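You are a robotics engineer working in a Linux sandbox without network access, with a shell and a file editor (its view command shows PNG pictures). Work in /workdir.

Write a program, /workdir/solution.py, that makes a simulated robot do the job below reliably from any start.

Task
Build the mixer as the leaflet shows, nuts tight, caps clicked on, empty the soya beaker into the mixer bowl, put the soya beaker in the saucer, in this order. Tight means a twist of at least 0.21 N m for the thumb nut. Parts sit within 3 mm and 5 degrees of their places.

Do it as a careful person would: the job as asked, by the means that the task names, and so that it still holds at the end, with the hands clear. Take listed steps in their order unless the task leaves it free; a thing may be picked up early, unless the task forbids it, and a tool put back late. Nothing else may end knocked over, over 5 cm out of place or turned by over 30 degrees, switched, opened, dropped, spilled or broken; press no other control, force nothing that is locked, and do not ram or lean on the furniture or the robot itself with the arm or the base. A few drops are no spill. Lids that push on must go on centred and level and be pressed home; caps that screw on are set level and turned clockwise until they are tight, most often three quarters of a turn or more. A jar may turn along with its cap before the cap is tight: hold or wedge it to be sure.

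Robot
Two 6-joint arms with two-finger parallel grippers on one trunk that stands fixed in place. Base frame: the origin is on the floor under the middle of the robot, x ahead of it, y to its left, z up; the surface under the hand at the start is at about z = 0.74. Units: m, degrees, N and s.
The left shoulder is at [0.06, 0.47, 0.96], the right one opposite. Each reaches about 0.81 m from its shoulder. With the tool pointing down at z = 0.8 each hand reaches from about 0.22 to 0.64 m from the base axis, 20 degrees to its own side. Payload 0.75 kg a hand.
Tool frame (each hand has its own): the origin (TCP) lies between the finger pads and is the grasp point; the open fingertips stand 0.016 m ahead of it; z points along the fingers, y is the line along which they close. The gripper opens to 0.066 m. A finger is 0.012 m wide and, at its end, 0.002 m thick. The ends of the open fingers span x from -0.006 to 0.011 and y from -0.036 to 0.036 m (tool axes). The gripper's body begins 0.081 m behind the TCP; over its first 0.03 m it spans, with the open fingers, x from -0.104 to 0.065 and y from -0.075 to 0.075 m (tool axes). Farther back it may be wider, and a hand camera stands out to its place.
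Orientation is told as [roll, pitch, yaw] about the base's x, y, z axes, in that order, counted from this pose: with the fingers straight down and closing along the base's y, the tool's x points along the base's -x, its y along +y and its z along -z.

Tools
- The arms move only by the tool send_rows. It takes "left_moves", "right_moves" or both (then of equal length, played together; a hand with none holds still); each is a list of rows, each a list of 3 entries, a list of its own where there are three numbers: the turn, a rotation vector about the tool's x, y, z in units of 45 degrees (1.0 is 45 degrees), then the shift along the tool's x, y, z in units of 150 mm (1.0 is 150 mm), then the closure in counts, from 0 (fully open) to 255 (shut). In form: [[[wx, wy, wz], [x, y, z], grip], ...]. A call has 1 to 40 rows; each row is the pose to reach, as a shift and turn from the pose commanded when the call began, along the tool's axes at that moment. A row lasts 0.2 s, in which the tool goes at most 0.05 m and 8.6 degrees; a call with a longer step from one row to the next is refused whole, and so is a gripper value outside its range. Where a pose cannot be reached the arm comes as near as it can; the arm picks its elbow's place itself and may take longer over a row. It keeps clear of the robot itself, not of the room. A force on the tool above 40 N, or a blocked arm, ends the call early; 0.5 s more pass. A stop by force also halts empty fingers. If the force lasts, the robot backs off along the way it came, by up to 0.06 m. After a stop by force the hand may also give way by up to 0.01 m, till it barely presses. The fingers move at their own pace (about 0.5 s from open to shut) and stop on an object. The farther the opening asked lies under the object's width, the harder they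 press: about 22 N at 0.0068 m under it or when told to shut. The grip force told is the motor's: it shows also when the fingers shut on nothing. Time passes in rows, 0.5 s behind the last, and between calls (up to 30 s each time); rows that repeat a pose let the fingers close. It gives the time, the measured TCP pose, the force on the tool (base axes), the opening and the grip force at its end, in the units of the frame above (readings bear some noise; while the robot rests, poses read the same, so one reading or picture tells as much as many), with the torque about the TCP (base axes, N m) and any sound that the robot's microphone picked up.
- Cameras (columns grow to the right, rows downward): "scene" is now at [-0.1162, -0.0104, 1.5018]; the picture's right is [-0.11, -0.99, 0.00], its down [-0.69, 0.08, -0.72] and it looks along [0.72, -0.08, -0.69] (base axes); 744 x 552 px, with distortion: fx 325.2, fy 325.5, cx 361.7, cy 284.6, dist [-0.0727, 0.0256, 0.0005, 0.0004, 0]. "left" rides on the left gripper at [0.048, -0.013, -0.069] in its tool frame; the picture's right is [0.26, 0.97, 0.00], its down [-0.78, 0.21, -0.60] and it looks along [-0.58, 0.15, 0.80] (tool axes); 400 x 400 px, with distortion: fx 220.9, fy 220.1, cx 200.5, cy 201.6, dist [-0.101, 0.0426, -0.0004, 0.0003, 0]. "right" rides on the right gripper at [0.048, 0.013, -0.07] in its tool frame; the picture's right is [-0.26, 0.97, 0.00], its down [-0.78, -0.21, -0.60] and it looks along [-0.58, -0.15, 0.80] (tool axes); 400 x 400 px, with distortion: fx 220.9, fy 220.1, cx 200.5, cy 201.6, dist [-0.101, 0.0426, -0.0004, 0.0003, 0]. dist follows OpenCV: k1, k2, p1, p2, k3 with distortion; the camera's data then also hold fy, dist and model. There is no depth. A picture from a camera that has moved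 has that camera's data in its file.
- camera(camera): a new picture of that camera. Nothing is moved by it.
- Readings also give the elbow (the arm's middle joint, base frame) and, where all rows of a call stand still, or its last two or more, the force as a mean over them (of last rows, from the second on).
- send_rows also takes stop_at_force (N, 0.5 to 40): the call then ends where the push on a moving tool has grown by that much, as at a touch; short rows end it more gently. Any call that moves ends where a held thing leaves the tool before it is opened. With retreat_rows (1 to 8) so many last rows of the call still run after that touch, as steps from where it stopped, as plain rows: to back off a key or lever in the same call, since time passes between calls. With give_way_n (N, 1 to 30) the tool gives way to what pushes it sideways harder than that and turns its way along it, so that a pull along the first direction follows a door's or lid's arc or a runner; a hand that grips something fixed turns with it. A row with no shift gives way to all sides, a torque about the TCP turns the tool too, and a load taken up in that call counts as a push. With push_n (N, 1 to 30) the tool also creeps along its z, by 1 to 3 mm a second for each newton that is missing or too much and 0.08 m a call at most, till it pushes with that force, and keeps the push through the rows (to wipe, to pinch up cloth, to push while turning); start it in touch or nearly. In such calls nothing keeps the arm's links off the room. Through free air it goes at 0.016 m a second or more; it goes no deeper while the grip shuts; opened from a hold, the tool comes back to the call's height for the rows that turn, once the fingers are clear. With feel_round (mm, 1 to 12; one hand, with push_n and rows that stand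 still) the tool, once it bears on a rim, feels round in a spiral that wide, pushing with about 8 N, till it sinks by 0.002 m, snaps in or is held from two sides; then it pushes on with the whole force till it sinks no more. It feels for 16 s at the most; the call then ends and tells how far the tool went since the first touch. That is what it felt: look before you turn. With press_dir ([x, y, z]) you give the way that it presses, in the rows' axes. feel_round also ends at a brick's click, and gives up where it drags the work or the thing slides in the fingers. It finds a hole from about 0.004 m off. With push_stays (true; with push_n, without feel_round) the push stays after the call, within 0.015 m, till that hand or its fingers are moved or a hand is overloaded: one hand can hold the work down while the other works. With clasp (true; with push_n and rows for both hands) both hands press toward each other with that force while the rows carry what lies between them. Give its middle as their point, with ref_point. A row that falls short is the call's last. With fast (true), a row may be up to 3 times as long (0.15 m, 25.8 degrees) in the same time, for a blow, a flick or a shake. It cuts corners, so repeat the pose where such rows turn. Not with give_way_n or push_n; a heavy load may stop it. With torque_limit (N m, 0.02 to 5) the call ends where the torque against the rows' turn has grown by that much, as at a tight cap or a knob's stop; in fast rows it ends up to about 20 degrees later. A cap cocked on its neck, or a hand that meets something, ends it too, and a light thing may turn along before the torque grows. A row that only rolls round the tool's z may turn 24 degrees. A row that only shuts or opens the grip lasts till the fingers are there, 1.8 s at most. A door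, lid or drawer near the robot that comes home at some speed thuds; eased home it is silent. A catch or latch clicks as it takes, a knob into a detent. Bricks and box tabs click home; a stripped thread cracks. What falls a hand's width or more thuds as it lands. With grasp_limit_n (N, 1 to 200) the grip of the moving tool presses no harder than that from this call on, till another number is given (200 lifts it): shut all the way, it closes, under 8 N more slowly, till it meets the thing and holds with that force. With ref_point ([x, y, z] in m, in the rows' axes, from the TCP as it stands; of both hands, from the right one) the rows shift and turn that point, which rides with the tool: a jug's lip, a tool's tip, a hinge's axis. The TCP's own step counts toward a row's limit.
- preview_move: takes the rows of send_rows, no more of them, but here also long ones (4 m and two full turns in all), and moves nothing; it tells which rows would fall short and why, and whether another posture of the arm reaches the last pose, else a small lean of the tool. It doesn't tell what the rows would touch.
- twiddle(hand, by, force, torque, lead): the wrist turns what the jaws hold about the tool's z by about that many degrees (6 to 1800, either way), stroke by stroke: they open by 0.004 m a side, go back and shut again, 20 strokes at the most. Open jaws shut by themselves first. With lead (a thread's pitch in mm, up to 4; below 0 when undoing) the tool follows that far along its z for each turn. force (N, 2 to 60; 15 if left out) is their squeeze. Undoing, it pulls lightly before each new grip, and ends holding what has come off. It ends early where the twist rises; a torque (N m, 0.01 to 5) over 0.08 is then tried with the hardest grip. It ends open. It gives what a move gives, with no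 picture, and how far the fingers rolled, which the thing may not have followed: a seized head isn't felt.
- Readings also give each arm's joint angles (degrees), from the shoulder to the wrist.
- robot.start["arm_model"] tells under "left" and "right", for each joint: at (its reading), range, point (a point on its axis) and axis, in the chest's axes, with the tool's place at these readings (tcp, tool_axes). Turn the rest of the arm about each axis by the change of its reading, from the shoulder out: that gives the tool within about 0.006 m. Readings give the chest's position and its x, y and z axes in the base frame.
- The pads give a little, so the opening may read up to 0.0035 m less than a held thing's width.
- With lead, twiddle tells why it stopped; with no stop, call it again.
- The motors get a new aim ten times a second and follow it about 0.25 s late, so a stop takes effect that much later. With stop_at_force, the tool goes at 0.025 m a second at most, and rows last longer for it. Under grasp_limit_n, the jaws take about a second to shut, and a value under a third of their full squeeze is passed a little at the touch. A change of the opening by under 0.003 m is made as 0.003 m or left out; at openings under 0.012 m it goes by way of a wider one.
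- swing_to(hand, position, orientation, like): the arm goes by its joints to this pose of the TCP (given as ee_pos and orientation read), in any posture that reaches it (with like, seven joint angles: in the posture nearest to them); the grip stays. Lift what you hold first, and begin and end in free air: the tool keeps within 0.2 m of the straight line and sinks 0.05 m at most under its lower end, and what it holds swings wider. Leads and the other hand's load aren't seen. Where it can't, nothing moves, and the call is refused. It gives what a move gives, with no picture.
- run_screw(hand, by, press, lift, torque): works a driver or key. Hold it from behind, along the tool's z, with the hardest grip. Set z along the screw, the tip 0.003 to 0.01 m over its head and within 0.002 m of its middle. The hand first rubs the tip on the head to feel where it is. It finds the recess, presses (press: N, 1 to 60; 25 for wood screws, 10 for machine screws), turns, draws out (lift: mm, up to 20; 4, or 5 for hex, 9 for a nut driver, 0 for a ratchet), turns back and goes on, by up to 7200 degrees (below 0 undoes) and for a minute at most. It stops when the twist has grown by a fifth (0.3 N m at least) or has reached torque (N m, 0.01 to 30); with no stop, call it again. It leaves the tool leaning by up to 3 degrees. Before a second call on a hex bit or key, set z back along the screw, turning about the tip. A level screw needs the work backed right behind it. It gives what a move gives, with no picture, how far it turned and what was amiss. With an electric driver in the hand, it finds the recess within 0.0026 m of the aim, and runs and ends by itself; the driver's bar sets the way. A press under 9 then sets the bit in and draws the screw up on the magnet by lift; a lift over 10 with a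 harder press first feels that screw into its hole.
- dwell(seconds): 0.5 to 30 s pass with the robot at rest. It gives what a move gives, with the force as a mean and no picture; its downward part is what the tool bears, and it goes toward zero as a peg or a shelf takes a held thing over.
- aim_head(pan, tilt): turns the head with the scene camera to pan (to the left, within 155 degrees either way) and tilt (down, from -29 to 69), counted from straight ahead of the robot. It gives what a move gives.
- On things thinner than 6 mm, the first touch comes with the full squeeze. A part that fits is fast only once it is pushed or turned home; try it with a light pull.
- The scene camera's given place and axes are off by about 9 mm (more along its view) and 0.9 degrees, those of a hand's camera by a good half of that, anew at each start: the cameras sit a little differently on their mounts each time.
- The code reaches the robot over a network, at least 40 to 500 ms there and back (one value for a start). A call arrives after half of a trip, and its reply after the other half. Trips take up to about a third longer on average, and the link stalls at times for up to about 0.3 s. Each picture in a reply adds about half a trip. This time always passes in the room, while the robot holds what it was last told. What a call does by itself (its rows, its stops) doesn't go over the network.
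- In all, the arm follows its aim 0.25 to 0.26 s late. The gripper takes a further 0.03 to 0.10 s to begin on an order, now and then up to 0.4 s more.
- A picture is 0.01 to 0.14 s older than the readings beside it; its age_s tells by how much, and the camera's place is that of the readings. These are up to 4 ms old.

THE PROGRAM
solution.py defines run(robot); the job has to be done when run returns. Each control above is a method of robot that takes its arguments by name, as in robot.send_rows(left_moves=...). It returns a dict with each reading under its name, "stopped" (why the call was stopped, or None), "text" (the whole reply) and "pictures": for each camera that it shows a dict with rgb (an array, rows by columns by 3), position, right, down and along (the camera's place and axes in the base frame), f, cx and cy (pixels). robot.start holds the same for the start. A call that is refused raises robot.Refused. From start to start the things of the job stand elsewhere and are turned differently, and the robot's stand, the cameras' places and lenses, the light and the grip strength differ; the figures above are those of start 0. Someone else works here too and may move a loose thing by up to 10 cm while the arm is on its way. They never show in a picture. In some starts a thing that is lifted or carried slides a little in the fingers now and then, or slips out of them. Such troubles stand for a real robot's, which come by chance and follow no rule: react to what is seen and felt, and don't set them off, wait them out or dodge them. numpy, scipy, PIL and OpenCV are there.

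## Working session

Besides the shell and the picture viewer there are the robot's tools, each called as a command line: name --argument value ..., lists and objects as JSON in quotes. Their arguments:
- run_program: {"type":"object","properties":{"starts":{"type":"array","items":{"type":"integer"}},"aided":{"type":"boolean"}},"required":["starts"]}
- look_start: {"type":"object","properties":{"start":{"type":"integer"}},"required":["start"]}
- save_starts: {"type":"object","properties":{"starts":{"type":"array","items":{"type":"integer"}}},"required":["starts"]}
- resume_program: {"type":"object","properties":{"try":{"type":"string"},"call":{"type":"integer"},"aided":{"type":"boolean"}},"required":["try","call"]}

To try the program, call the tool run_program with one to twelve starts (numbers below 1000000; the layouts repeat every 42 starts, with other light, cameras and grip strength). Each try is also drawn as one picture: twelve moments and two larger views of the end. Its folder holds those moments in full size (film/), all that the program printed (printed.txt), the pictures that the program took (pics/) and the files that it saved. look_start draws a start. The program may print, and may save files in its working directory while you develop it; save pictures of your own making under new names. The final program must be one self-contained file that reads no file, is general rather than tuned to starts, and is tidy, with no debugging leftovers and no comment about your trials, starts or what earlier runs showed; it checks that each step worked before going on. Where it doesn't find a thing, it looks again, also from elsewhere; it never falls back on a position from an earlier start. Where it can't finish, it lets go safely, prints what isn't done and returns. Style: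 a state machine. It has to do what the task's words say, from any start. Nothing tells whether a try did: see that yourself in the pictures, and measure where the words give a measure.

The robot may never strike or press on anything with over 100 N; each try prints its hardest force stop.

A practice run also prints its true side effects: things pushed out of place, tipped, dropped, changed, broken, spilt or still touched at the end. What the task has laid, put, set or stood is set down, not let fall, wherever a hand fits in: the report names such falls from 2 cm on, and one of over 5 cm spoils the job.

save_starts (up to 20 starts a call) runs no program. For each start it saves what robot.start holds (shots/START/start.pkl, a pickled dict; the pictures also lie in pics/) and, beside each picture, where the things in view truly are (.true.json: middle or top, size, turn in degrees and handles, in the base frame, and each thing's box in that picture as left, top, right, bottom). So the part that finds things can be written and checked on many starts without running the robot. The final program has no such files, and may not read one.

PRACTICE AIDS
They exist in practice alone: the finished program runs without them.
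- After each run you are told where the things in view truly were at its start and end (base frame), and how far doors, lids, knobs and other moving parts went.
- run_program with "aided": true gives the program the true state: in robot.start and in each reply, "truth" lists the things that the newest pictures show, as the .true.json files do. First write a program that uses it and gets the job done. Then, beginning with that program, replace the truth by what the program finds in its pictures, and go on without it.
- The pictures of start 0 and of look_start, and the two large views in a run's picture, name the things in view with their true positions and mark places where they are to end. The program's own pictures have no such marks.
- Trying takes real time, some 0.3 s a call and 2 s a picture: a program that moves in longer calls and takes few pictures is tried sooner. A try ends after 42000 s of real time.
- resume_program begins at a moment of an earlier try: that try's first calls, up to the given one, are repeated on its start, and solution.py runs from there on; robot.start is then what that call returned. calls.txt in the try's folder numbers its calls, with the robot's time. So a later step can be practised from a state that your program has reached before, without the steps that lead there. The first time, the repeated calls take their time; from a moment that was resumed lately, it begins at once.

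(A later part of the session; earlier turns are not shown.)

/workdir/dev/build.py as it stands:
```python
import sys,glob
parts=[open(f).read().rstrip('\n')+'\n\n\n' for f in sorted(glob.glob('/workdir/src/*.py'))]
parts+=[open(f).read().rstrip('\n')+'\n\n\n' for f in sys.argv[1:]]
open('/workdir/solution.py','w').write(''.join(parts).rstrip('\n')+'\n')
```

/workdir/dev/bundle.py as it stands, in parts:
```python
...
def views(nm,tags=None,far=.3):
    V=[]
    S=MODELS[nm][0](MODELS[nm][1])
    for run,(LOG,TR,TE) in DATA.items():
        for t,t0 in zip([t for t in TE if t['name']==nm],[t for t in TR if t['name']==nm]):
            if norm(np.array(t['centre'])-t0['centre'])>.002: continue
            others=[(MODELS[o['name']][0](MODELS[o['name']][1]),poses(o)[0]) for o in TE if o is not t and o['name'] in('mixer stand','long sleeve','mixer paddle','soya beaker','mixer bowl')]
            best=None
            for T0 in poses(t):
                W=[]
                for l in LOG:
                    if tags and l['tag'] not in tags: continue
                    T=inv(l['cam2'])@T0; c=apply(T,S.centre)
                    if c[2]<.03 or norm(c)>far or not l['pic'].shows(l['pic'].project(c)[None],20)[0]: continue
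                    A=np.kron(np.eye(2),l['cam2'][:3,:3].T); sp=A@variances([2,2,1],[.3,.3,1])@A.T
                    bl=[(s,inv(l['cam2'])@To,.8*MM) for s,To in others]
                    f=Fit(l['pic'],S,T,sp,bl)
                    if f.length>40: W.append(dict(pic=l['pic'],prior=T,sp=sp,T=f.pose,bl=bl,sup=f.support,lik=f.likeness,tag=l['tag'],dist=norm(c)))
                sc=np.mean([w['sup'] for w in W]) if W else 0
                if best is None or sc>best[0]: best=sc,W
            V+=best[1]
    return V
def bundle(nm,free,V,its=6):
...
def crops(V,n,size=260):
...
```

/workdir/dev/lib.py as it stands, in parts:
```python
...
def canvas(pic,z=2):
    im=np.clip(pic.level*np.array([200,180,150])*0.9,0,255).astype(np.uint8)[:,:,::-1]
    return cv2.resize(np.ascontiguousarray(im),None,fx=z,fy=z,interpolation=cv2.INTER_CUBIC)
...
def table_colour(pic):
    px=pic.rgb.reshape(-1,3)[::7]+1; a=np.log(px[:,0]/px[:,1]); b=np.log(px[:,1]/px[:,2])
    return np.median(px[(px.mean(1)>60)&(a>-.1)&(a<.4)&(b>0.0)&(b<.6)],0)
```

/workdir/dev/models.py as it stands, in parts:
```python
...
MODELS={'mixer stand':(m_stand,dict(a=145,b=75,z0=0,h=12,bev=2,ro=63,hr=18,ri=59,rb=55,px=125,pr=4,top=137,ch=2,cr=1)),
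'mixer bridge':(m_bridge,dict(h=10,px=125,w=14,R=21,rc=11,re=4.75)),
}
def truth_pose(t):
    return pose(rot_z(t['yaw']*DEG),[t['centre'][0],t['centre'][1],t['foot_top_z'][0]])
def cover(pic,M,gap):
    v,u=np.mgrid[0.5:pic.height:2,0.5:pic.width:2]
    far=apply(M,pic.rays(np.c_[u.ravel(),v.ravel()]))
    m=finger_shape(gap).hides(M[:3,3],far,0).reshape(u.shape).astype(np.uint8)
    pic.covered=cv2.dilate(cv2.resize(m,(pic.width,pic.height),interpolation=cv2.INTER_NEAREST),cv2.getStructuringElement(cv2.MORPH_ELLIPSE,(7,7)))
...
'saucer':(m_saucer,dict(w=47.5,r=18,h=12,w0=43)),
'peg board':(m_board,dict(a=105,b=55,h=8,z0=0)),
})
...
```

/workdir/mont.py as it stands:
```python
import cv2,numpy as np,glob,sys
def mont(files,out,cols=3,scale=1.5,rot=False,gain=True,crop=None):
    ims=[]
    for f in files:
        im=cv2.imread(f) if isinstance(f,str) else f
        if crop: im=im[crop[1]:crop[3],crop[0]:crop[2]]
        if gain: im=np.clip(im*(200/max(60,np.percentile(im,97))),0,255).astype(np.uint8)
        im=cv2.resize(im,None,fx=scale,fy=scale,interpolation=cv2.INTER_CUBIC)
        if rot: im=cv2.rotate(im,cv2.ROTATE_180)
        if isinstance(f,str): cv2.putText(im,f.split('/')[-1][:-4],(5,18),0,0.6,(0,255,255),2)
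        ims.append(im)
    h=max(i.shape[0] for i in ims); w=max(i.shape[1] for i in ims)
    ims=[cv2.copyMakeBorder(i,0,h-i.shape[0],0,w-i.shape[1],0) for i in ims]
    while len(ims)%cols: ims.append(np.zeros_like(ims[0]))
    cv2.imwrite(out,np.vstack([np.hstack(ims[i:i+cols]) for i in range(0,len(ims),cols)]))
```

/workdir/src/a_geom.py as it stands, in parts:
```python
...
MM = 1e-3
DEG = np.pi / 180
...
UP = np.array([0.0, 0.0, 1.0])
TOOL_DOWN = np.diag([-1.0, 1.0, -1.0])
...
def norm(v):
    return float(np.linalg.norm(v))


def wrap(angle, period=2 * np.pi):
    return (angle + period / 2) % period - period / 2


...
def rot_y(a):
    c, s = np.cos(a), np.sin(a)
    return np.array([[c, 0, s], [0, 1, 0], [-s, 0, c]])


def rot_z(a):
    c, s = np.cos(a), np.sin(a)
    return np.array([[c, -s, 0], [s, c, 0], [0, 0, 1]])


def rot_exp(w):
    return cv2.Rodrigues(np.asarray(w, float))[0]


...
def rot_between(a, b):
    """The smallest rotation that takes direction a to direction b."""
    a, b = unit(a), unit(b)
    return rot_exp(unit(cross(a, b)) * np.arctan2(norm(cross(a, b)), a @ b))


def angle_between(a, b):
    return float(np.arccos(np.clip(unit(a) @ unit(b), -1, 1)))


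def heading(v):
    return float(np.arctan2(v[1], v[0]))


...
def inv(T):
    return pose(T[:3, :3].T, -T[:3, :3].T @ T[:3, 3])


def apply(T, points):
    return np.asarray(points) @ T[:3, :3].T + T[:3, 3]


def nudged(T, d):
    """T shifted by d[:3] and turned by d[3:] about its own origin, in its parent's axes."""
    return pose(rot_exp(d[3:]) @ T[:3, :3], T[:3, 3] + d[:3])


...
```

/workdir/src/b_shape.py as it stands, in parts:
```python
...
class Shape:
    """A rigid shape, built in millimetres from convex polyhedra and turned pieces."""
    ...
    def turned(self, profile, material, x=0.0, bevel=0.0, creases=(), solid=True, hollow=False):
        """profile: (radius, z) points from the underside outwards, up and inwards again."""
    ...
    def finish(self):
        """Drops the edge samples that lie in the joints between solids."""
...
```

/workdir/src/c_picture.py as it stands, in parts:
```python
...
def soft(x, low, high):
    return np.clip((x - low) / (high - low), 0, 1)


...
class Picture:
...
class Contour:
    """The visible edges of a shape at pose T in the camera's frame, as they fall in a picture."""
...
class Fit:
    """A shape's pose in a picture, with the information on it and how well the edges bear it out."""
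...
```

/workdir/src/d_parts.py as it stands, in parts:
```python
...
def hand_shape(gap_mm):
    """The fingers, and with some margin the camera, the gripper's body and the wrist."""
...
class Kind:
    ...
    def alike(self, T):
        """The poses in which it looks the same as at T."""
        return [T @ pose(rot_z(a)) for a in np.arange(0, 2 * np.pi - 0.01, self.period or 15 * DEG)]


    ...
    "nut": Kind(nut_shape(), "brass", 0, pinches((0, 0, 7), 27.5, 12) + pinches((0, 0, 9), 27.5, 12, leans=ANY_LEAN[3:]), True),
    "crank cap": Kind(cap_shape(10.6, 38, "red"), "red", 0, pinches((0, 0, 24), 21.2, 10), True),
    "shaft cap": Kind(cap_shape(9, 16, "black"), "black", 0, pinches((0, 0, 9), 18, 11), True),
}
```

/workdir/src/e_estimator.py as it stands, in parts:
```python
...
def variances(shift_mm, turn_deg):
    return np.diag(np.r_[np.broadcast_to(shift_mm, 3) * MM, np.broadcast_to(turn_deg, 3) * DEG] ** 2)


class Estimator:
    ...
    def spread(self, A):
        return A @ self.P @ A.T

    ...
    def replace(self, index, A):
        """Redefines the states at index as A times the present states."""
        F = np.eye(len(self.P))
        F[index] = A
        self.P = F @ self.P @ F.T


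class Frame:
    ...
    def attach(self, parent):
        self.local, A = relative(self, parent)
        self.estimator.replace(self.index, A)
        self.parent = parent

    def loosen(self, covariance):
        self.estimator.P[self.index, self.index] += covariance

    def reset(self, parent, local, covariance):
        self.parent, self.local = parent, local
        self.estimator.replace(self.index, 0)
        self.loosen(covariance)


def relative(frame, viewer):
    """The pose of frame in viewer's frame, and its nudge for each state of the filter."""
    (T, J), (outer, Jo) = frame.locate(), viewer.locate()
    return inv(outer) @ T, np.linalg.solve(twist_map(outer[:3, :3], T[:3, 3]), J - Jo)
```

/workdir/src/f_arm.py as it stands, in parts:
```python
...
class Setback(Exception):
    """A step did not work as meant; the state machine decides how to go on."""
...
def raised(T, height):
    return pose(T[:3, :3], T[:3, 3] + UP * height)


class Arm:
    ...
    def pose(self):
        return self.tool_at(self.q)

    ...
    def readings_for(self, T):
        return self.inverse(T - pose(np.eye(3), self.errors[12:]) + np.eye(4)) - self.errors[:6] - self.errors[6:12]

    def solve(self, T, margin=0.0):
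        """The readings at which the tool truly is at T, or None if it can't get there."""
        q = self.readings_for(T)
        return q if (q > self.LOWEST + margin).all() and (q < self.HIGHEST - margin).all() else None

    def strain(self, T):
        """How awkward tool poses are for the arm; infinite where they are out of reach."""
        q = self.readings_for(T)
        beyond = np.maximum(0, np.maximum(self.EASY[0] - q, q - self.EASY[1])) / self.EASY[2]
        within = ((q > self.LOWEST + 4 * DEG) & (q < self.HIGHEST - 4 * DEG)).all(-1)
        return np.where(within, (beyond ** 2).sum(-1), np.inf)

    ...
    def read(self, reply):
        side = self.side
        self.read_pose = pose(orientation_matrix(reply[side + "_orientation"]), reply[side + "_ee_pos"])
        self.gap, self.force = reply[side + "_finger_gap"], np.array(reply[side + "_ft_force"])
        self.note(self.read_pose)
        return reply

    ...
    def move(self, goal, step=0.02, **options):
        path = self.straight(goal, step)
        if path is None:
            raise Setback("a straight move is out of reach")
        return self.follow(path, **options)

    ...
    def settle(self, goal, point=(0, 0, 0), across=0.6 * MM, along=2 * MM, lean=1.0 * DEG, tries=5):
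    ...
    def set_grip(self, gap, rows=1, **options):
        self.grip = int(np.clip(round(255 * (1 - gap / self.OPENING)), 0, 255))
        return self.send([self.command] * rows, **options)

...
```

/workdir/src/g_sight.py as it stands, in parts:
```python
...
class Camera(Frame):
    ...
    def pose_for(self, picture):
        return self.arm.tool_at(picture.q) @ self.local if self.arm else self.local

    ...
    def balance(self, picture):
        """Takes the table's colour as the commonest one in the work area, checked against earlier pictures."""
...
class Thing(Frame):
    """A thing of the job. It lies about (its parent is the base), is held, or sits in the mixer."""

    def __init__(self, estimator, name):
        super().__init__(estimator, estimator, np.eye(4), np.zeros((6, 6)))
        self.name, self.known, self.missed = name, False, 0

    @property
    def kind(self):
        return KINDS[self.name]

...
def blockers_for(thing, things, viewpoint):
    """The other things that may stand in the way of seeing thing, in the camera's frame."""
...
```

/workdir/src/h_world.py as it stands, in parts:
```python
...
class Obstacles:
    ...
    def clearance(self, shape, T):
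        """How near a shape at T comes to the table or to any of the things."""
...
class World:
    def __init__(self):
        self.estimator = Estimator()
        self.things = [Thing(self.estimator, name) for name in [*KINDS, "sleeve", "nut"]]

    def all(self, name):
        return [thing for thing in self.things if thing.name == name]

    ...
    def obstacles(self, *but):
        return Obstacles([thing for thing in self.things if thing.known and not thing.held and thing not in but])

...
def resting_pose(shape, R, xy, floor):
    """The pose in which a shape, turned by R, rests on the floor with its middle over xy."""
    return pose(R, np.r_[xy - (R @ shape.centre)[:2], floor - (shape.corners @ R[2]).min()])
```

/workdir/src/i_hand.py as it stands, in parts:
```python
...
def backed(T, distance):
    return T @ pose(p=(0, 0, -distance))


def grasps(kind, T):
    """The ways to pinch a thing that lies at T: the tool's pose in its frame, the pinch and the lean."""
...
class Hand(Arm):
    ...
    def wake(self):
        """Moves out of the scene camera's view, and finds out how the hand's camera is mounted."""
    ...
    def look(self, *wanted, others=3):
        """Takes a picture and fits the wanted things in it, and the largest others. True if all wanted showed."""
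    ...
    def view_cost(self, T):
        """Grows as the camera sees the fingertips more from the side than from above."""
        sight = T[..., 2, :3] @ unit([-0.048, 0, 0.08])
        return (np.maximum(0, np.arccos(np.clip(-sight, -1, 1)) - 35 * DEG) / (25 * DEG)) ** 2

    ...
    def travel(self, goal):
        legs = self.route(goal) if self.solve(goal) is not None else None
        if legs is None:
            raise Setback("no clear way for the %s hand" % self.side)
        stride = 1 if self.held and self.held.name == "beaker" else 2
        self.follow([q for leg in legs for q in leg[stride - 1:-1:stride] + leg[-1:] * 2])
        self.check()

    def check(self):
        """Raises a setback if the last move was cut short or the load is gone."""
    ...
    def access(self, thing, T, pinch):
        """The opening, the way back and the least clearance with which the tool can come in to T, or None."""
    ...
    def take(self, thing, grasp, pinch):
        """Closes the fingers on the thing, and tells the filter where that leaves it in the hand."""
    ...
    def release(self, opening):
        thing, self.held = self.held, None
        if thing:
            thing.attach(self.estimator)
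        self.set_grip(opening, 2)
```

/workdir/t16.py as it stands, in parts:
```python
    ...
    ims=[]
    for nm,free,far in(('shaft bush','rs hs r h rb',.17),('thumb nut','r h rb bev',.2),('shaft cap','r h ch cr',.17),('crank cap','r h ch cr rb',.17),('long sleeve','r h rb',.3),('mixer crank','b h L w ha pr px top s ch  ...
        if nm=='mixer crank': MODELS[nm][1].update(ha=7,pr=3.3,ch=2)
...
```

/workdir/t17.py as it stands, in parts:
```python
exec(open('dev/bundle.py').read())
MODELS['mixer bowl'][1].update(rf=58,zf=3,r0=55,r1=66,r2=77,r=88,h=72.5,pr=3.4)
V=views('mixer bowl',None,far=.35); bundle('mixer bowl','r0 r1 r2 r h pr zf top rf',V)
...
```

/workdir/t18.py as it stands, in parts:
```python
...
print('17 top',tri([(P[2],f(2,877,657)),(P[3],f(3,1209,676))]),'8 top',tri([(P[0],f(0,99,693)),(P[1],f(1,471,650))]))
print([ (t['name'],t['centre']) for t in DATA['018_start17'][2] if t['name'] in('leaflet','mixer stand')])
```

```bash
cd /workdir && cat > src/j_carry.py <<'E'
# ---------------------------------------------------------------------------
# Carrying: choosing a grasp that suits both ends of the way, picking up, setting down
# ---------------------------------------------------------------------------

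Plan = namedtuple("Plan", "cost hand grasp pinch opening back target")
LIFT = 0.035


def plan_carry(hands, thing, start, targets, rise, leans=None, finesse=1.0):
    """The best way to take the thing from start to one of the targets, coming down from rise above it."""
    world, targets, options = thing.world, np.array(targets), []
    ways = [way for way in grasps(thing.kind, start) if leans is None or way[2] in leans]
    if not ways:
        return None
    G = np.array([way[0] for way in ways])
    at_start, at_end = start @ G, targets[None] @ G[:, None]
    for hand in hands:
        cost = (0.5 * hand.strain(at_start) + 0.1 * hand.strain(raised(at_start, LIFT)) +
                0.3 * hand.view_cost(at_start) + [(way[2] / 45) ** 2 * 0.3 for way in ways])[:, None]
        cost = cost + finesse * (0.5 * hand.strain(at_end) + 0.5 * hand.strain(raised(at_end, rise)) +
                                 hand.view_cost(at_end) + 2 * (1 + at_end[..., 2, 2]))
        cost += 0.05 * np.abs(hand.readings_for(at_end)[..., 5] - hand.readings_for(at_start)[:, None, 5])
        options += [(cost[i, j], hand, i, j) for i, j in zip(*np.nonzero(np.isfinite(cost)))]
    options.sort(key=lambda option: option[0])
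    around, entries, exits, best = world.obstacles(thing), {}, {}, None
    for cost, hand, i, j in options:
        if best and cost > best.cost or len(exits) > 600:
            break
        grasp, pinch, _ = ways[i]
        if (hand, i) not in entries:
            entries[hand, i] = hand.access(thing, at_start[i], pinch)
        if entries[hand, i]:
            key = hand, pinch.width, np.round(at_end[i, j], 2).tobytes()
            if key not in exits:
                shape = hand_shape(round(min(pinch.width + 8 * MM, hand.OPENING) / MM))
                poses = [raised(at_end[i, j], h) for h in (0, rise / 2, rise)] + [backed(at_end[i, j], 0.025)]
                exits[key] = min(around.clearance(shape, T) for T in poses)
            opening, back, least = entries[hand, i]
            cost += 0.3 * (soft(least, 6 * MM, 0) + soft(exits[key], 6 * MM, 0) + soft(opening - pinch.width, 0.02, 0))
            if exits[key] > 0.3 * MM and (not best or cost < best.cost):
                best = Plan(cost, hand, grasp, pinch, opening, back, targets[j])
    return best


def pick_up(thing, plan):
    hand, planned = plan.hand, thing.pose

    def goal(back):
        return backed(thing.pose @ plan.grasp, back)

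    def confirm():
        if not hand.look(thing, others=2) and not hand.look(thing, others=0):
            thing.known = False
            raise Setback("the %s is not where it was seen" % thing.name)
        if norm(thing.pose[:3, 3] - planned[:3, 3]) > 12 * MM:
            raise Setback("the %s lies elsewhere than planned for" % thing.name)

    hand.set_grip(plan.opening)
    hand.travel(goal(plan.back))
    confirm()
    hand.settle(goal(plan.back), across=2.5 * MM, along=8 * MM, lean=3 * DEG, tries=2)
    hand.move(goal(0.018))
    hand.check()
    confirm()
    hand.settle(goal(0.018), across=1.2 * MM, along=5 * MM, lean=1.5 * DEG, tries=3)
    hand.move(goal(0), 0.01)
    hand.settle(goal(0), across=1.2 * MM, along=1.0 * MM, lean=1.5 * DEG, tries=3)
    hand.check()
    hand.take(thing, plan.grasp, plan.pinch)
    hand.move(raised(hand.pose, LIFT), 0.012)
    hand.check()
    hand.look(thing, others=1)
E
python - <<'E'
s=open('src/f_arm.py').read()
s=s.replace('''    return pose(T[:3, :3], T[:3, 3] + UP * height)
''','''    return T + np.outer([0, 0, height, 0], [0, 0, 0, 1])
''')
open('src/f_arm.py','w').write(s)
s=open('src/g_sight.py').read()
s=s.replace('''    def __init__(self, estimator, name):
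        super().__init__(estimator, estimator, np.eye(4), np.zeros((6, 6)))
        self.name, self.known, self.missed = name, False, 0
''','''    def __init__(self, world, name):
        super().__init__(world.estimator, world.estimator, np.eye(4), np.zeros((6, 6)))
        self.world, self.name, self.known, self.missed = world, name, False, 0
''')
open('src/g_sight.py','w').write(s)
s=open('src/h_world.py').read()
s=s.replace("Thing(self.estimator, name)","Thing(self, name)")
open('src/h_world.py','w').write(s)
E
cat > dev/aid.py <<'E'
import pickle,os,io,time,sys
np.set_printoptions(precision=2,suppress=True,linewidth=170)
NAMES={'mixer stand':'stand','mixer bowl':'bowl','mixer paddle':'paddle','mixer bridge':'bridge','long sleeve':'sleeve','shaft bush':'bush','mixer crank':'crank','thumb nut':'nut','shaft cap':'shaft cap','crank cap':'crank cap','soya beaker':'beaker','saucer':'saucer','peg board':'board'}
class Spy:
    """counts calls, logs pictures"""
    def __init__(self,robot): self.r=robot; self.start=robot.start; self.Refused=robot.Refused; self.n=0; self.t=0; self.last=None
    def __getattr__(self,name):
        f=getattr(self.r,name)
        def g(**k):
            self.n+=1; r=f(**k); self.t=r.get('t',self.t)
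            if name!='camera': self.last=r
            if r.get('stopped'): print('   !! stopped',r['stopped'])
            return r
        return g
def save(spy,name,obj):
    class P(pickle.Pickler):
        def persistent_id(s,o):
            if o is spy: return 'robot'
            if isinstance(o,Picture): return 'pic'
            if isinstance(o,type) and globals().get(o.__name__) is o and o.__module__==Spy.__module__: return 'c:'+o.__name__
    with open(f'ck_{name}.pkl','wb') as f: P(f).dump((spy.n,obj))
    print(f'## checkpoint {name} call {spy.n} t {spy.t:.0f}')
def load(spy,path):
    class U(pickle.Unpickler):
        def persistent_load(s,i): return spy if i=='robot' else None if i=='pic' else globals()[i[2:]]
    spy.n,obj=U(open(path,'rb')).load(); return obj
def truth(spy): return [t for t in spy.camera(camera='scene')['truth'] if 'centre' in t and t['name'] in NAMES]
def true_pose(t,cap_turn=-np.pi/2):
    k=KINDS[NAMES[t['name']]]; R=rot_z(t['yaw']*DEG)
    if t['tilt']>60: R=rot_z(t['yaw']*DEG+cap_turn)@rot_y(t['tilt']*DEG)
    return resting_pose(k.shape,R,np.array(t['centre'][:2]),t['foot_top_z'][0])
def aided_init(spy,W):
    for t in truth(spy):
        th=[x for x in W.all(NAMES[t['name']]) if not x.known][0]
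        th.reset(W.estimator,true_pose(t),variances([1.5,1.5,.2],[.05,.05,1])); th.known=True
def report(spy,*names):
    TR=truth(spy); S=true_pose([t for t in TR if t['name']=='mixer stand'][0])
    for t in TR:
        if NAMES[t['name']] in names: print('   TRUE',t['name'],apply(inv(S),t['centre'])[:2]*1e3,'z',(np.array(t['foot_top_z'])-.74)*1e3,'tilt',t['tilt'],'yaw',round(wrap(t['yaw']-heading(S[:,0])/DEG,360)))
def show(hand,name,*things):
    pic=hand.picture; z=2
    im=np.clip(pic.level*np.array([200,180,150])*0.9,0,255).astype(np.uint8)[:,:,::-1]; im=cv2.resize(np.ascontiguousarray(im),None,fx=z,fy=z,interpolation=cv2.INTER_CUBIC)
    cam=pic.camera.pose_for(pic)
    for t in things or [t for t in hand.world.things if t.known]:
        c=Contour(pic,t.shape,inv(cam)@t.pose,blockers_for(t,hand.world.things,cam))
        for u,v in np.round((c.pixels+.5)*z-.5).astype(int): im[v:v+2,u:u+2]=(255,0,255)
    cv2.imwrite(name+'.png',im)
def inhand(th): 
    T=th.local; sd=np.sqrt(np.diag(th.estimator.P[th.index,th.index])); return f'in hand p {T[:3,3]*1e3} axis {T[:3,2]*57.3} sd {sd[:3]*1e3} {sd[3:]/DEG}'
E
cat > dev/x3.py <<'E'
def rel(th,parent,local):
    T,A=relative(th,parent); sd=np.sqrt(np.diag(th.estimator.spread(A))); return f'rel {(T[:3,3]-local[:3,3])*1e3} lean {T[:2,2]/DEG} yaw {heading(T[:,0])/DEG:.1f} sd {sd[:3]*1e3} {sd[3:]/DEG}'
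def seat_try(spy,W,hands,th,parent,local,entry,tag,**kw):
    plan=plan_carry(hands,th,th.pose,th.kind.alike(parent.pose@local),entry+.03,**kw)
    h=plan.hand; print(tag,'plan',h.side,round(plan.cost,2),'q0',h.solve(th.pose@plan.grasp)/DEG,'q1',h.solve(plan.target@plan.grasp)/DEG,plan.opening,plan.back,'lean',angle_between(plan.grasp[:3,2],-UP)/DEG)
    pick_up(th,plan); print(' gap',h.gap,inhand(th)); show(h,tag+'_0')
    local=inv(parent.pose)@plan.target
    def goal(z):
        S=parent.pose@local
        if not th.kind.period:
            Rt=(plan.target@plan.grasp)[:3,:3]@th.local[:3,:3]; S=pose(rot_between(Rt[:,2],UP)@Rt,S[:3,3])
        return raised(S,z)@inv(th.local)
    h.travel(goal(entry+.03)); print(' look',h.look(th,parent),rel(th,parent,local),inhand(th)); show(h,tag+'_1')
    h.move(goal(entry+.012)); print(' look',h.look(th,parent),rel(th,parent,local))
    h.settle(goal(entry+.004),th.local[:3,3]); print(' look',h.look(th,parent),rel(th,parent,local),inhand(th)); show(h,tag+'_2')
    ok=h.settle(goal(entry+.002),th.local[:3,3],across=.5*MM,along=1.5*MM); print(' settled',ok,rel(th,parent,local),h.force)
    report(spy,th.name)
    zs=[entry-.003,entry-.008]+list(np.arange(entry-.02,.004,-.025))+[.002,-.002]
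    for z in zs:
        if z<-.0021: continue
        h.move(goal(z),.008,contact=True); print('  down',round(z*1e3),rel(th,parent,local),h.force,h.stopped)
        if (inv(parent.pose@local)@th.pose)[2,3]>z+.004: print('  blocked'); break
    print(' look',h.look(th,parent),rel(th,parent,local),inhand(th)); show(h,tag+'_3'); report(spy,th.name)
    h.release(min(.066,plan.pinch.width+.012)); th.attach(parent); th.loosen(variances(1,1))
    h.move(backed(h.pose,.04)); print(' look',h.look(th,parent),rel(th,parent,local)); show(h,tag+'_4'); report(spy,th.name)
    return h
def run(robot):
    spy=Spy(robot); W=World(); L,R=Hand(spy,W,'left'),Hand(spy,W,'right')
    for h in(L,R): h.wake()
    aided_init(spy,W)
    for h in(L,R):
        for p,a in(([.4,-.3*h.sign,1.0],0.5),([.4,-.18*h.sign,.98],1.2)):
            h.travel(pose(rot_z(a*h.sign)@TOOL_DOWN,p)); h.look(others=6); print(h.errors[:6]/DEG,h.errors[12:]*1e3)
        h.travel(h.home)
    S=W['stand']; at=lambda x,z:pose(p=[x*MM,0,z*MM])
    save(spy,'init',(W,L,R))
    seat_try(spy,W,[L],W['bowl'],S,at(0,12),.008,'bowl'); L.travel(L.home); save(spy,'bowl',(W,L,R))
    seat_try(spy,W,[R],W['paddle'],W['bowl'],at(0,3),.012,'paddle'); save(spy,'paddle',(W,L,R))
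    for k,(th,x) in enumerate(zip(W.all('sleeve'),(-125,125))):
        seat_try(spy,W,[R],th,S,at(x,12),.125,f'sleeve{k}'); save(spy,f'sleeve{k}',(W,L,R))
E
python dev/build.py dev/aid.py dev/x3.py
```

```text
(no output)
```

run_program --starts '[1,8]' --aided true

```text
start 1: the program crashed; ended at 45 s after 33 calls; force stops 0; side effects: none; picture: runs/019_start1/film.png
truly, at the start (base frame, m): mixer stand middle [0.44, -0.045, 0.808], turned -90.0 degrees; mixer bowl middle [0.573, 0.257, 0.776], turned 89.0 degrees; mixer paddle middle [0.53, -0.303, 0.807], turned 82.0 degrees; mixer bridge middle [0.264, -0.048, 0.745], turned -90.0 degrees; long sleeve middle [0.319, -0.241, 0.795], turned -94.0 degrees; long sleeve middle [0.314, -0.301, 0.795], turned -94.0 degrees; shaft bush middle [0.443, -0.451, 0.75], turned 144.0 degrees; mixer crank middle [0.286, -0.558, 0.757], turned 137.0 degrees; thumb nut middle [0.316, -0.392, 0.755], turned -27.0 degrees; thumb nut middle [0.531, -0.506, 0.747], turned 65.0 degrees; shaft cap middle [0.329, -0.099, 0.748], turned 1.0 degrees; crank cap middle [0.416, -0.391, 0.751], turned 17.0 degrees; soya beaker middle [0.316, 0.16, 0.783], turned 166.0 degrees; saucer top [0.297, 0.333, 0.744], turned 33.0 degrees; saucer middle [0.297, 0.333, 0.746], turned 33.0 degrees; peg board middle [0.285, -0.314, 0.753], turned -94.0 degrees
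truly, at the end (base frame, m): mixer stand middle [0.44, -0.045, 0.808], turned -90.0 degrees; mixer bowl middle [0.573, 0.257, 0.776], turned 89.0 degrees; mixer paddle middle [0.53, -0.303, 0.807], turned 82.0 degrees; mixer bridge middle [0.264, -0.048, 0.745], turned -90.0 degrees; long sleeve middle [0.319, -0.241, 0.795], turned -94.0 degrees; long sleeve middle [0.314, -0.301, 0.795], turned -94.0 degrees; shaft bush middle [0.443, -0.451, 0.75], turned 144.0 degrees; mixer crank middle [0.286, -0.558, 0.757], turned 137.0 degrees; thumb nut middle [0.316, -0.392, 0.755], turned -27.0 degrees; thumb nut middle [0.531, -0.506, 0.747], turned 65.0 degrees; shaft cap middle [0.329, -0.099, 0.748], turned 1.0 degrees; crank cap middle [0.416, -0.391, 0.751], turned 17.0 degrees; soya beaker middle [0.316, 0.16, 0.783], turned 166.0 degrees; saucer top [0.297, 0.333, 0.744], turned 33.0 degrees; saucer middle [0.297, 0.333, 0.746], turned 33.0 degrees; peg board middle [0.285, -0.314, 0.753], turned -94.0 degrees
[ 1.13  0.04 -0.2  -1.18  3.5   3.65] [9.72 3.94 0.28]
[ 0.99  0.26 -0.31 -0.48  3.81  3.42] [ 9.4  -0.14  0.28]
[-0.74 -0.17 -0.06  2.86 -0.52 -1.72] [-1.16 -4.91  0.03]
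[-0.35  0.05 -0.18  2.73 -0.76 -1.35] [-2.04 -6.56  0.15]
## checkpoint init call 29 t 39
bowl plan left 0.24 q0 [-41.38  43.72  76.51  28.97  56.95 -12.77] q1 [-69.38  51.83  58.42  26.49  58.76   7.78] 0.022 0.04 lean 24.800220932085654
Traceback (most recent call last):
  File "solution.py", line 1552, in run
    seat_try(spy,W,[L],W['bowl'],S,at(0,12),.008,'bowl'); L.travel(L.home); save(spy,'bowl',(W,L,R))
    ~~~~~~~~^^^^^^^^^^^^^^^^^^^^^^^^^^^^^^^^^^^^^^^^^^^^
  File "solution.py", line 1521, in seat_try
    pick_up(th,plan); print(' gap',h.gap,inhand(th)); show(h,tag+'_0')
    ~~~~~~~^^^^^^^^^
  File "solution.py", line 1450, in pick_up
    confirm()
    ~~~~~~~^^
  File "solution.py", line 1444, in confirm
    raise Setback("the %s is not where it was seen" % thing.name)
<run_path>.Setback: the bowl is not where it was seen

start 8: the program crashed; ended at 46 s after 35 calls; force stops 0; side effects: none; picture: runs/019_start8/film.png
truly, at the start (base frame, m): mixer stand middle [0.454, -0.064, 0.808], turned 79.0 degrees; mixer bowl middle [0.534, 0.247, 0.776], turned 163.0 degrees; mixer paddle middle [0.581, -0.298, 0.807], turned 180.0 degrees; mixer bridge middle [0.268, -0.053, 0.745], turned -93.0 degrees; long sleeve middle [0.294, -0.269, 0.795], turned -90.0 degrees; long sleeve middle [0.294, -0.329, 0.795], turned -90.0 degrees; shaft bush middle [0.549, -0.433, 0.75], turned 96.0 degrees; mixer crank middle [0.469, -0.507, 0.757], turned 73.0 degrees; thumb nut middle [0.364, -0.298, 0.747], turned -62.0 degrees; thumb nut middle [0.439, -0.266, 0.747], turned -115.0 degrees; shaft cap middle [0.373, -0.352, 0.748], turned 172.0 degrees; crank cap middle [0.486, -0.367, 0.751], turned 171.0 degrees; soya beaker middle [0.375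, 0.152, 0.783], turned -86.0 degrees; saucer top [0.32, 0.267, 0.744], turned 160.0 degrees; saucer middle [0.32, 0.267, 0.746], turned 160.0 degrees; peg board middle [0.266, -0.344, 0.753], turned -90.0 degrees
truly, at the end (base frame, m): mixer stand middle [0.454, -0.064, 0.808], turned 79.0 degrees; mixer bowl middle [0.534, 0.247, 0.776], turned 163.0 degrees; mixer paddle middle [0.581, -0.298, 0.807], turned 180.0 degrees; mixer bridge middle [0.268, -0.053, 0.745], turned -93.0 degrees; long sleeve middle [0.294, -0.269, 0.795], turned -90.0 degrees; long sleeve middle [0.294, -0.329, 0.795], turned -90.0 degrees; shaft bush middle [0.549, -0.433, 0.75], turned 96.0 degrees; mixer crank middle [0.469, -0.507, 0.757], turned 73.0 degrees; thumb nut middle [0.364, -0.298, 0.747], turned -62.0 degrees; thumb nut middle [0.439, -0.266, 0.747], turned -115.0 degrees; shaft cap middle [0.373, -0.352, 0.748], turned 172.0 degrees; crank cap middle [0.486, -0.367, 0.751], turned 171.0 degrees; soya beaker middle [0.375, 0.152, 0.783], turned -86.0 degrees; saucer top [0.32, 0.267, 0.744], turned 160.0 degrees; saucer middle [0.32, 0.267, 0.746], turned 160.0 degrees; peg board middle [0.266, -0.344, 0.753], turned -90.0 degrees
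[ 0.9  -0.29 -0.37 -2.13  0.32 -0.65] [1.65 2.52 0.3 ]
[ 0.1   0.01 -0.59 -1.69  0.35 -1.81] [1.48 4.03 0.37]
[-1.54 -0.14 -0.24  4.61  0.83  2.32] [ 3.86 -3.81  0.29]
[-1.61 -0.04 -0.16  4.64  0.37  2.02] [ 1.44 -4.64  0.34]
## checkpoint init call 29 t 38
bowl plan left 0.25 q0 [-43.27  33.85  96.67  34.79  46.25  -1.56] q1 [-65.83  52.73  57.47  25.62  57.45  26.46] 0.022 0.04 lean 24.80019450370579
Traceback (most recent call last):
  File "solution.py", line 1552, in run
    seat_try(spy,W,[L],W['bowl'],S,at(0,12),.008,'bowl'); L.travel(L.home); save(spy,'bowl',(W,L,R))
    ~~~~~~~~^^^^^^^^^^^^^^^^^^^^^^^^^^^^^^^^^^^^^^^^^^^^
  File "solution.py", line 1521, in seat_try
    pick_up(th,plan); print(' gap',h.gap,inhand(th)); show(h,tag+'_0')
    ~~~~~~~^^^^^^^^^
  File "solution.py", line 1454, in pick_up
    confirm()
    ~~~~~~~^^
  File "solution.py", line 1444, in confirm
    raise Setback("the %s is not where it was seen" % thing.name)
<run_path>.Setback: the bowl is not where it was seen
```

```bash
cd /workdir && ls runs/019_start1/pics runs/019_start8/pics | tr '\n' ' '; cat > m.py <<'E'
import sys,glob
from mont import mont
fs=[f for a in sys.argv[3:] for f in (sorted(glob.glob(a.split('@')[0]))[slice(*[int(x) if x else None for x in a.split('@')[1].split(':')])] if '@' in a else sorted(glob.glob(a)))]
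mont(fs,'v/a.png',cols=int(sys.argv[1]),scale=float(sys.argv[2])); print([f.split('/')[-1] for f in fs])
E
python m.py 3 1 'runs/019_start1/pics/*left.png@-1:' 'runs/019_start8/pics/*left.png@-3:-1'
```

```text
runs/019_start1/pics: 000_left.json 000_left.png 000_right.json 000_right.png 000_scene.json 000_scene.png 003_left.json 003_left.png 005_left.json 005_left.png 008_left.json 008_left.png 010_left.json 010_left.png 014_right.json 014_right.png 016_right.json 016_right.png 018_right.json 018_right.png 020_right.json 020_right.png 021_scene.json 021_scene.png 023_left.json 023_left.png 026_left.json 026_left.png 030_right.json 030_right.png 032_right.json 032_right.png 038_left.json 038_left.png 039_left.json 039_left.png  runs/019_start8/pics: 000_left.json 000_left.png 000_right.json 000_right.png 000_scene.json 000_scene.png 003_left.json 003_left.png 005_left.json 005_left.png 008_left.json 008_left.png 010_left.json 010_left.png 013_right.json 013_right.png 016_right.json 016_right.png 018_right.json 018_right.png 020_right.json 020_right.png 021_scene.json 021_scene.png 023_left.json 023_left.png 026_left.json 026_left.png 030_right.json 030_right.png 032_right.json 032_right.png 038_left.json 038_left.png 040_left.json 040_left.png 041_left.json 041_left.png ['039_left.png', '038_left.png', '040_left.png']
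```

View /workdir/v/a.png

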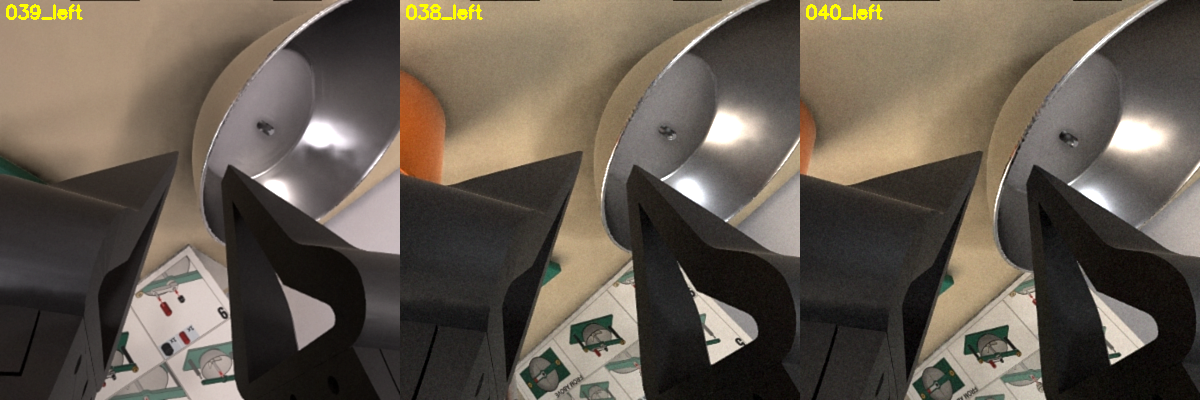

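```bash
cd /workdir && df -h . | tail -1; cat >> dev/aid.py <<'E'
# ---- log of fits
FITLOG=[]; PICLOG={}
_Picture_init=Picture.__init__
def _pinit(self,data):
    _Picture_init(self,data); self.key=int(data['rgb'].astype(np.int64).sum())
Picture.__init__=_pinit
_Fit_init=Fit.__init__
SHAPE_NAMES={id(k.shape):n for n,k in KINDS.items()}
def _finit(self,picture,shape,prior,spread,blockers=()):
    _Fit_init(self,picture,shape,prior,spread,blockers)
    if id(shape) not in SHAPE_NAMES: return
    if picture.key not in PICLOG: PICLOG[picture.key]=dict(n=len(PICLOG),tc=picture.rgb[9,9]/np.maximum(picture.level[9,9],1e-9),cv=np.packbits(picture.covered),cam=picture.camera.pose_for(picture),side=picture.camera.name)
    FITLOG.append(dict(key=picture.key,name=SHAPE_NAMES[id(shape)],prior=prior,spread=spread,bl=[(SHAPE_NAMES[id(s)],T,m) for s,T,m in blockers if id(s) in SHAPE_NAMES],pose=self.pose,sup=self.support,lik=self.likeness,len=self.length,sur=self.surprise))
    Fit.last=self
Fit.__init__=_finit
def dump_log(): pickle.dump((FITLOG,PICLOG),open('fits.pkl','wb'))
def guarded(f):
    def run(robot):
        try: f(robot)
        except Exception:
            import traceback; print(''.join(traceback.format_exc().splitlines(True)[-7:]))
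        finally: dump_log()
    return run
E
cat > dev/fits.py <<'E'
exec(open('/workdir/dev/lib.py').read())
def load_fits(run):
    run='/workdir/runs/'+run; F,P=pickle.load(open(run+'/fits.pkl','rb'))
    for f in glob.glob(run+'/pics/*.png'):
        rgb=cv2.imread(f)[:,:,::-1]; k=int(rgb.astype(np.int64).sum())
        if k in P: P[k]['file']=f
    for f in F: f['p']=P[f['key']]
    return F,P
def getpic(p):
    if 'pic' not in p:
        d=json.load(open(p['file'][:-4]+'.json')); d['rgb']=cv2.imread(p['file'])[:,:,::-1]
        pic=Picture(d); pic.balance(p['tc']); pic.covered=np.unpackbits(p['cv'])[:pic.height*pic.width].reshape(pic.height,pic.width); p['pic']=pic
    return p['pic']
def refit(f,shape=None): return Fit(getpic(f['p']),shape or KINDS[f['name']].shape,f['prior'],f['spread'],[(KINDS[n].shape,T,m) for n,T,m in f['bl']])
def draw(f,fit=None,z=1.5,crop=False):
    pic=getpic(f['p']); fit=fit or refit(f); bl=fit.blockers
    c0=Contour(pic,fit.shape,f['prior'],bl); c=Contour(pic,fit.shape,fit.pose,bl)
    if crop and c.count:
        lo,hi=c.pixels.min(0),c.pixels.max(0); m=(lo+hi)/2; r=(hi-lo).max()/2+12; size=crop; z=size/(2*r); o=m-r
    else: size=int(400*z); o=np.zeros(2)
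    im=cv2.warpAffine(canvas(pic,1),np.array([[z,0,-z*o[0]],[0,z,-z*o[1]]]),(size,size),flags=cv2.INTER_CUBIC)
    for px,col in((c0.pixels,(255,255,0)),(c.pixels,(255,0,255))):
        for u,v in np.round((px-o)*z).astype(int):
            if 0<=u<size and 0<=v<size: im[v:v+1+(col[1]==0),u:u+1+(col[1]==0)]=col
    cv2.putText(im,f"{os.path.basename(f['p']['file'])[:5]} {f['name']} {fit.support:.2f} l{fit.likeness:.2f} s{fit.surprise:.1f}",(3,14),0,.45,(0,255,255),1)
    return im
def line(f): return f"{os.path.basename(f['p'].get('file','?'))[:5]} {f['name']:9s} sup {f['sup']:.2f} lik {f['lik']:.2f} len {f['len']:.0f} sur {f['sur']:.1f}"
E
cat runs/019_start1/pics/039_left.json; echo; sed -i 's/^def run(robot):/@guarded\ndef run(robot):/' dev/x3.py
cat > t17.py <<'E'
exec(open('dev/bundle.py').read())
V=views('mixer bowl',None,far=.5)
V.sort(key=lambda v:-angle_between(inv(v['T'])[:3,3]-[0,0,.04],UP))
ims=[]
for v in V[:6]:
    v['fit']=Fit(v['pic'],KINDS['bowl'].shape,v['T'],np.eye(6)*1e-13); print(angle_between(inv(v['T'])[:3,3]-[0,0,.04],UP)/DEG)
    v['pic'].level=np.clip(v['pic'].level,0,9)**1.5*1.2
mont(crops(V,6,400),'v/a.png',cols=3,scale=1,gain=False)
E
python t17.py
```

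```text
/dev/vda        252G  2.2G   79G   3% /
{"position": [0.4326, 0.1794, 0.887], "right": [0.4235, 0.8231, 0.3783], "down": [0.4638, -0.5557, 0.6901], "along": [0.7783, -0.1168, -0.617], "f": 220.9, "cx": 200.5, "cy": 201.6, "fy": 220.1, "dist": [-0.101, 0.0426, -0.0004, 0.0003, 0], "model": "radial", "age_s": 0.112}
64.52342657843602
63.09385610828347
57.62393881939786
51.533849691778144
44.85134311289308
41.87358646269784
```

View /workdir/v/a.png

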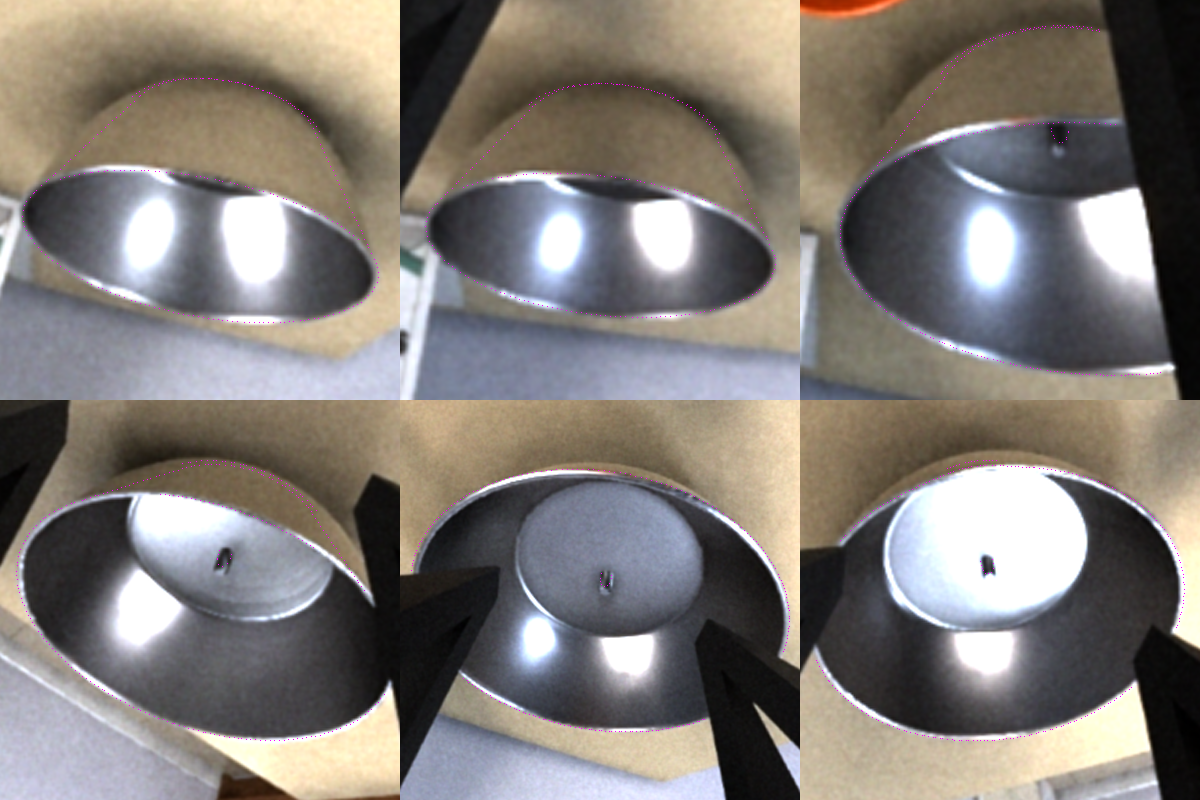

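```bash
cd /workdir && cat > t17.py <<'E'
exec(open('dev/bundle.py').read())
def m_bowl(p):
    S=Shape(1.5); S.turned([(0,0),(p['r0'],0),(p['r1'],18),(p['r2'],36),(p['r3'],54),(p['r'],p['h']),(0,p['h'])],'steel',creases=(5,),hollow=True)
    S.turned([(p['ri']+2,p['h']),(p['ri'],p['h']),(p['ri']-1,p['h']-4)],'steel',creases=(1,),solid=False)
    S.turned([(p['pr'],p['zf']),(p['pr'],p['top']-3),(p['pr']-1,p['top']),(0,p['top'])],'steel',solid=False)
    S.turned([(p['rf']+8,p['zf']+10),(p['rf'],p['zf']),(0,p['zf'])],'steel',creases=(1,),solid=False)
    return S.finish()
MODELS['mixer bowl']=(m_bowl,dict(r0=57,r1=69,r2=78,r3=84,r=88,ri=85.5,h=72.5,pr=3.5,zf=3,top=14,rf=58.5))
V=views('mixer bowl',None,far=.5)
# add the close views
for st,ns,c in((1,(39,),(.573,.257)),(8,(38,40),(.534,.247))):
    for n in ns:
        f=f'runs/019_start{st}/pics/{n:03d}_left'; d=json.load(open(f+'.json')); d['rgb']=cv2.imread(f+'.png')[:,:,::-1]; pic=Picture(d); pic.balance(table_colour(pic))
        cover(pic,pose(rot_exp([-.543,-.418,1.264]),[.048,-.0128,-.069]),.024); pic.covered=cv2.dilate(pic.covered,np.ones((21,21),np.uint8))
        T=inv(pic.given_pose)@pose(p=[*c,.74]); sp=variances(8,2)
        F=max((Fit(pic,m_bowl(MODELS['mixer bowl'][1]),nudged(T,np.random.randn(6)*[.005,.005,.005,.02,.02,.02]),sp) for _ in range(12)),key=lambda f:f.support); print(F.support)
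        V.append(dict(pic=pic,prior=F.pose,sp=sp,T=F.pose,bl=[],sup=0,lik=0,tag='x',dist=0))
bundle('mixer bowl','r0 r1 r2 r3 r ri pr zf top rf',V,10)
V.sort(key=lambda v:-angle_between(inv(v['T'])[:3,3]-[0,0,.04],UP)-9*(v['tag']=='x'))
mont(crops(V,6,400),'v/a.png',cols=3,scale=1,gain=False)
E
python t17.py
```

```text
0.6925573887329107
0.6651340135967244
0.6785654806038517
mixer bowl 16 {'r0': 55.79, 'r1': 69.02, 'r2': 77.86, 'r3': 83.05, 'r': 88.11, 'ri': 86.51, 'h': 72.5, 'pr': 3.83, 'zf': 5.85, 'top': 14.49, 'rf': 58.54} 
   sd {'r0': 0.53, 'r1': 0.32, 'r2': 0.24, 'r3': 0.27, 'r': 0.14, 'ri': 0.14, 'pr': 0.4, 'zf': 0.28, 'top': 0.55, 'rf': 0.14} sup [0.776 0.827 0.865 0.9  ] lik [0.285 0.353 0.435 0.568]
```

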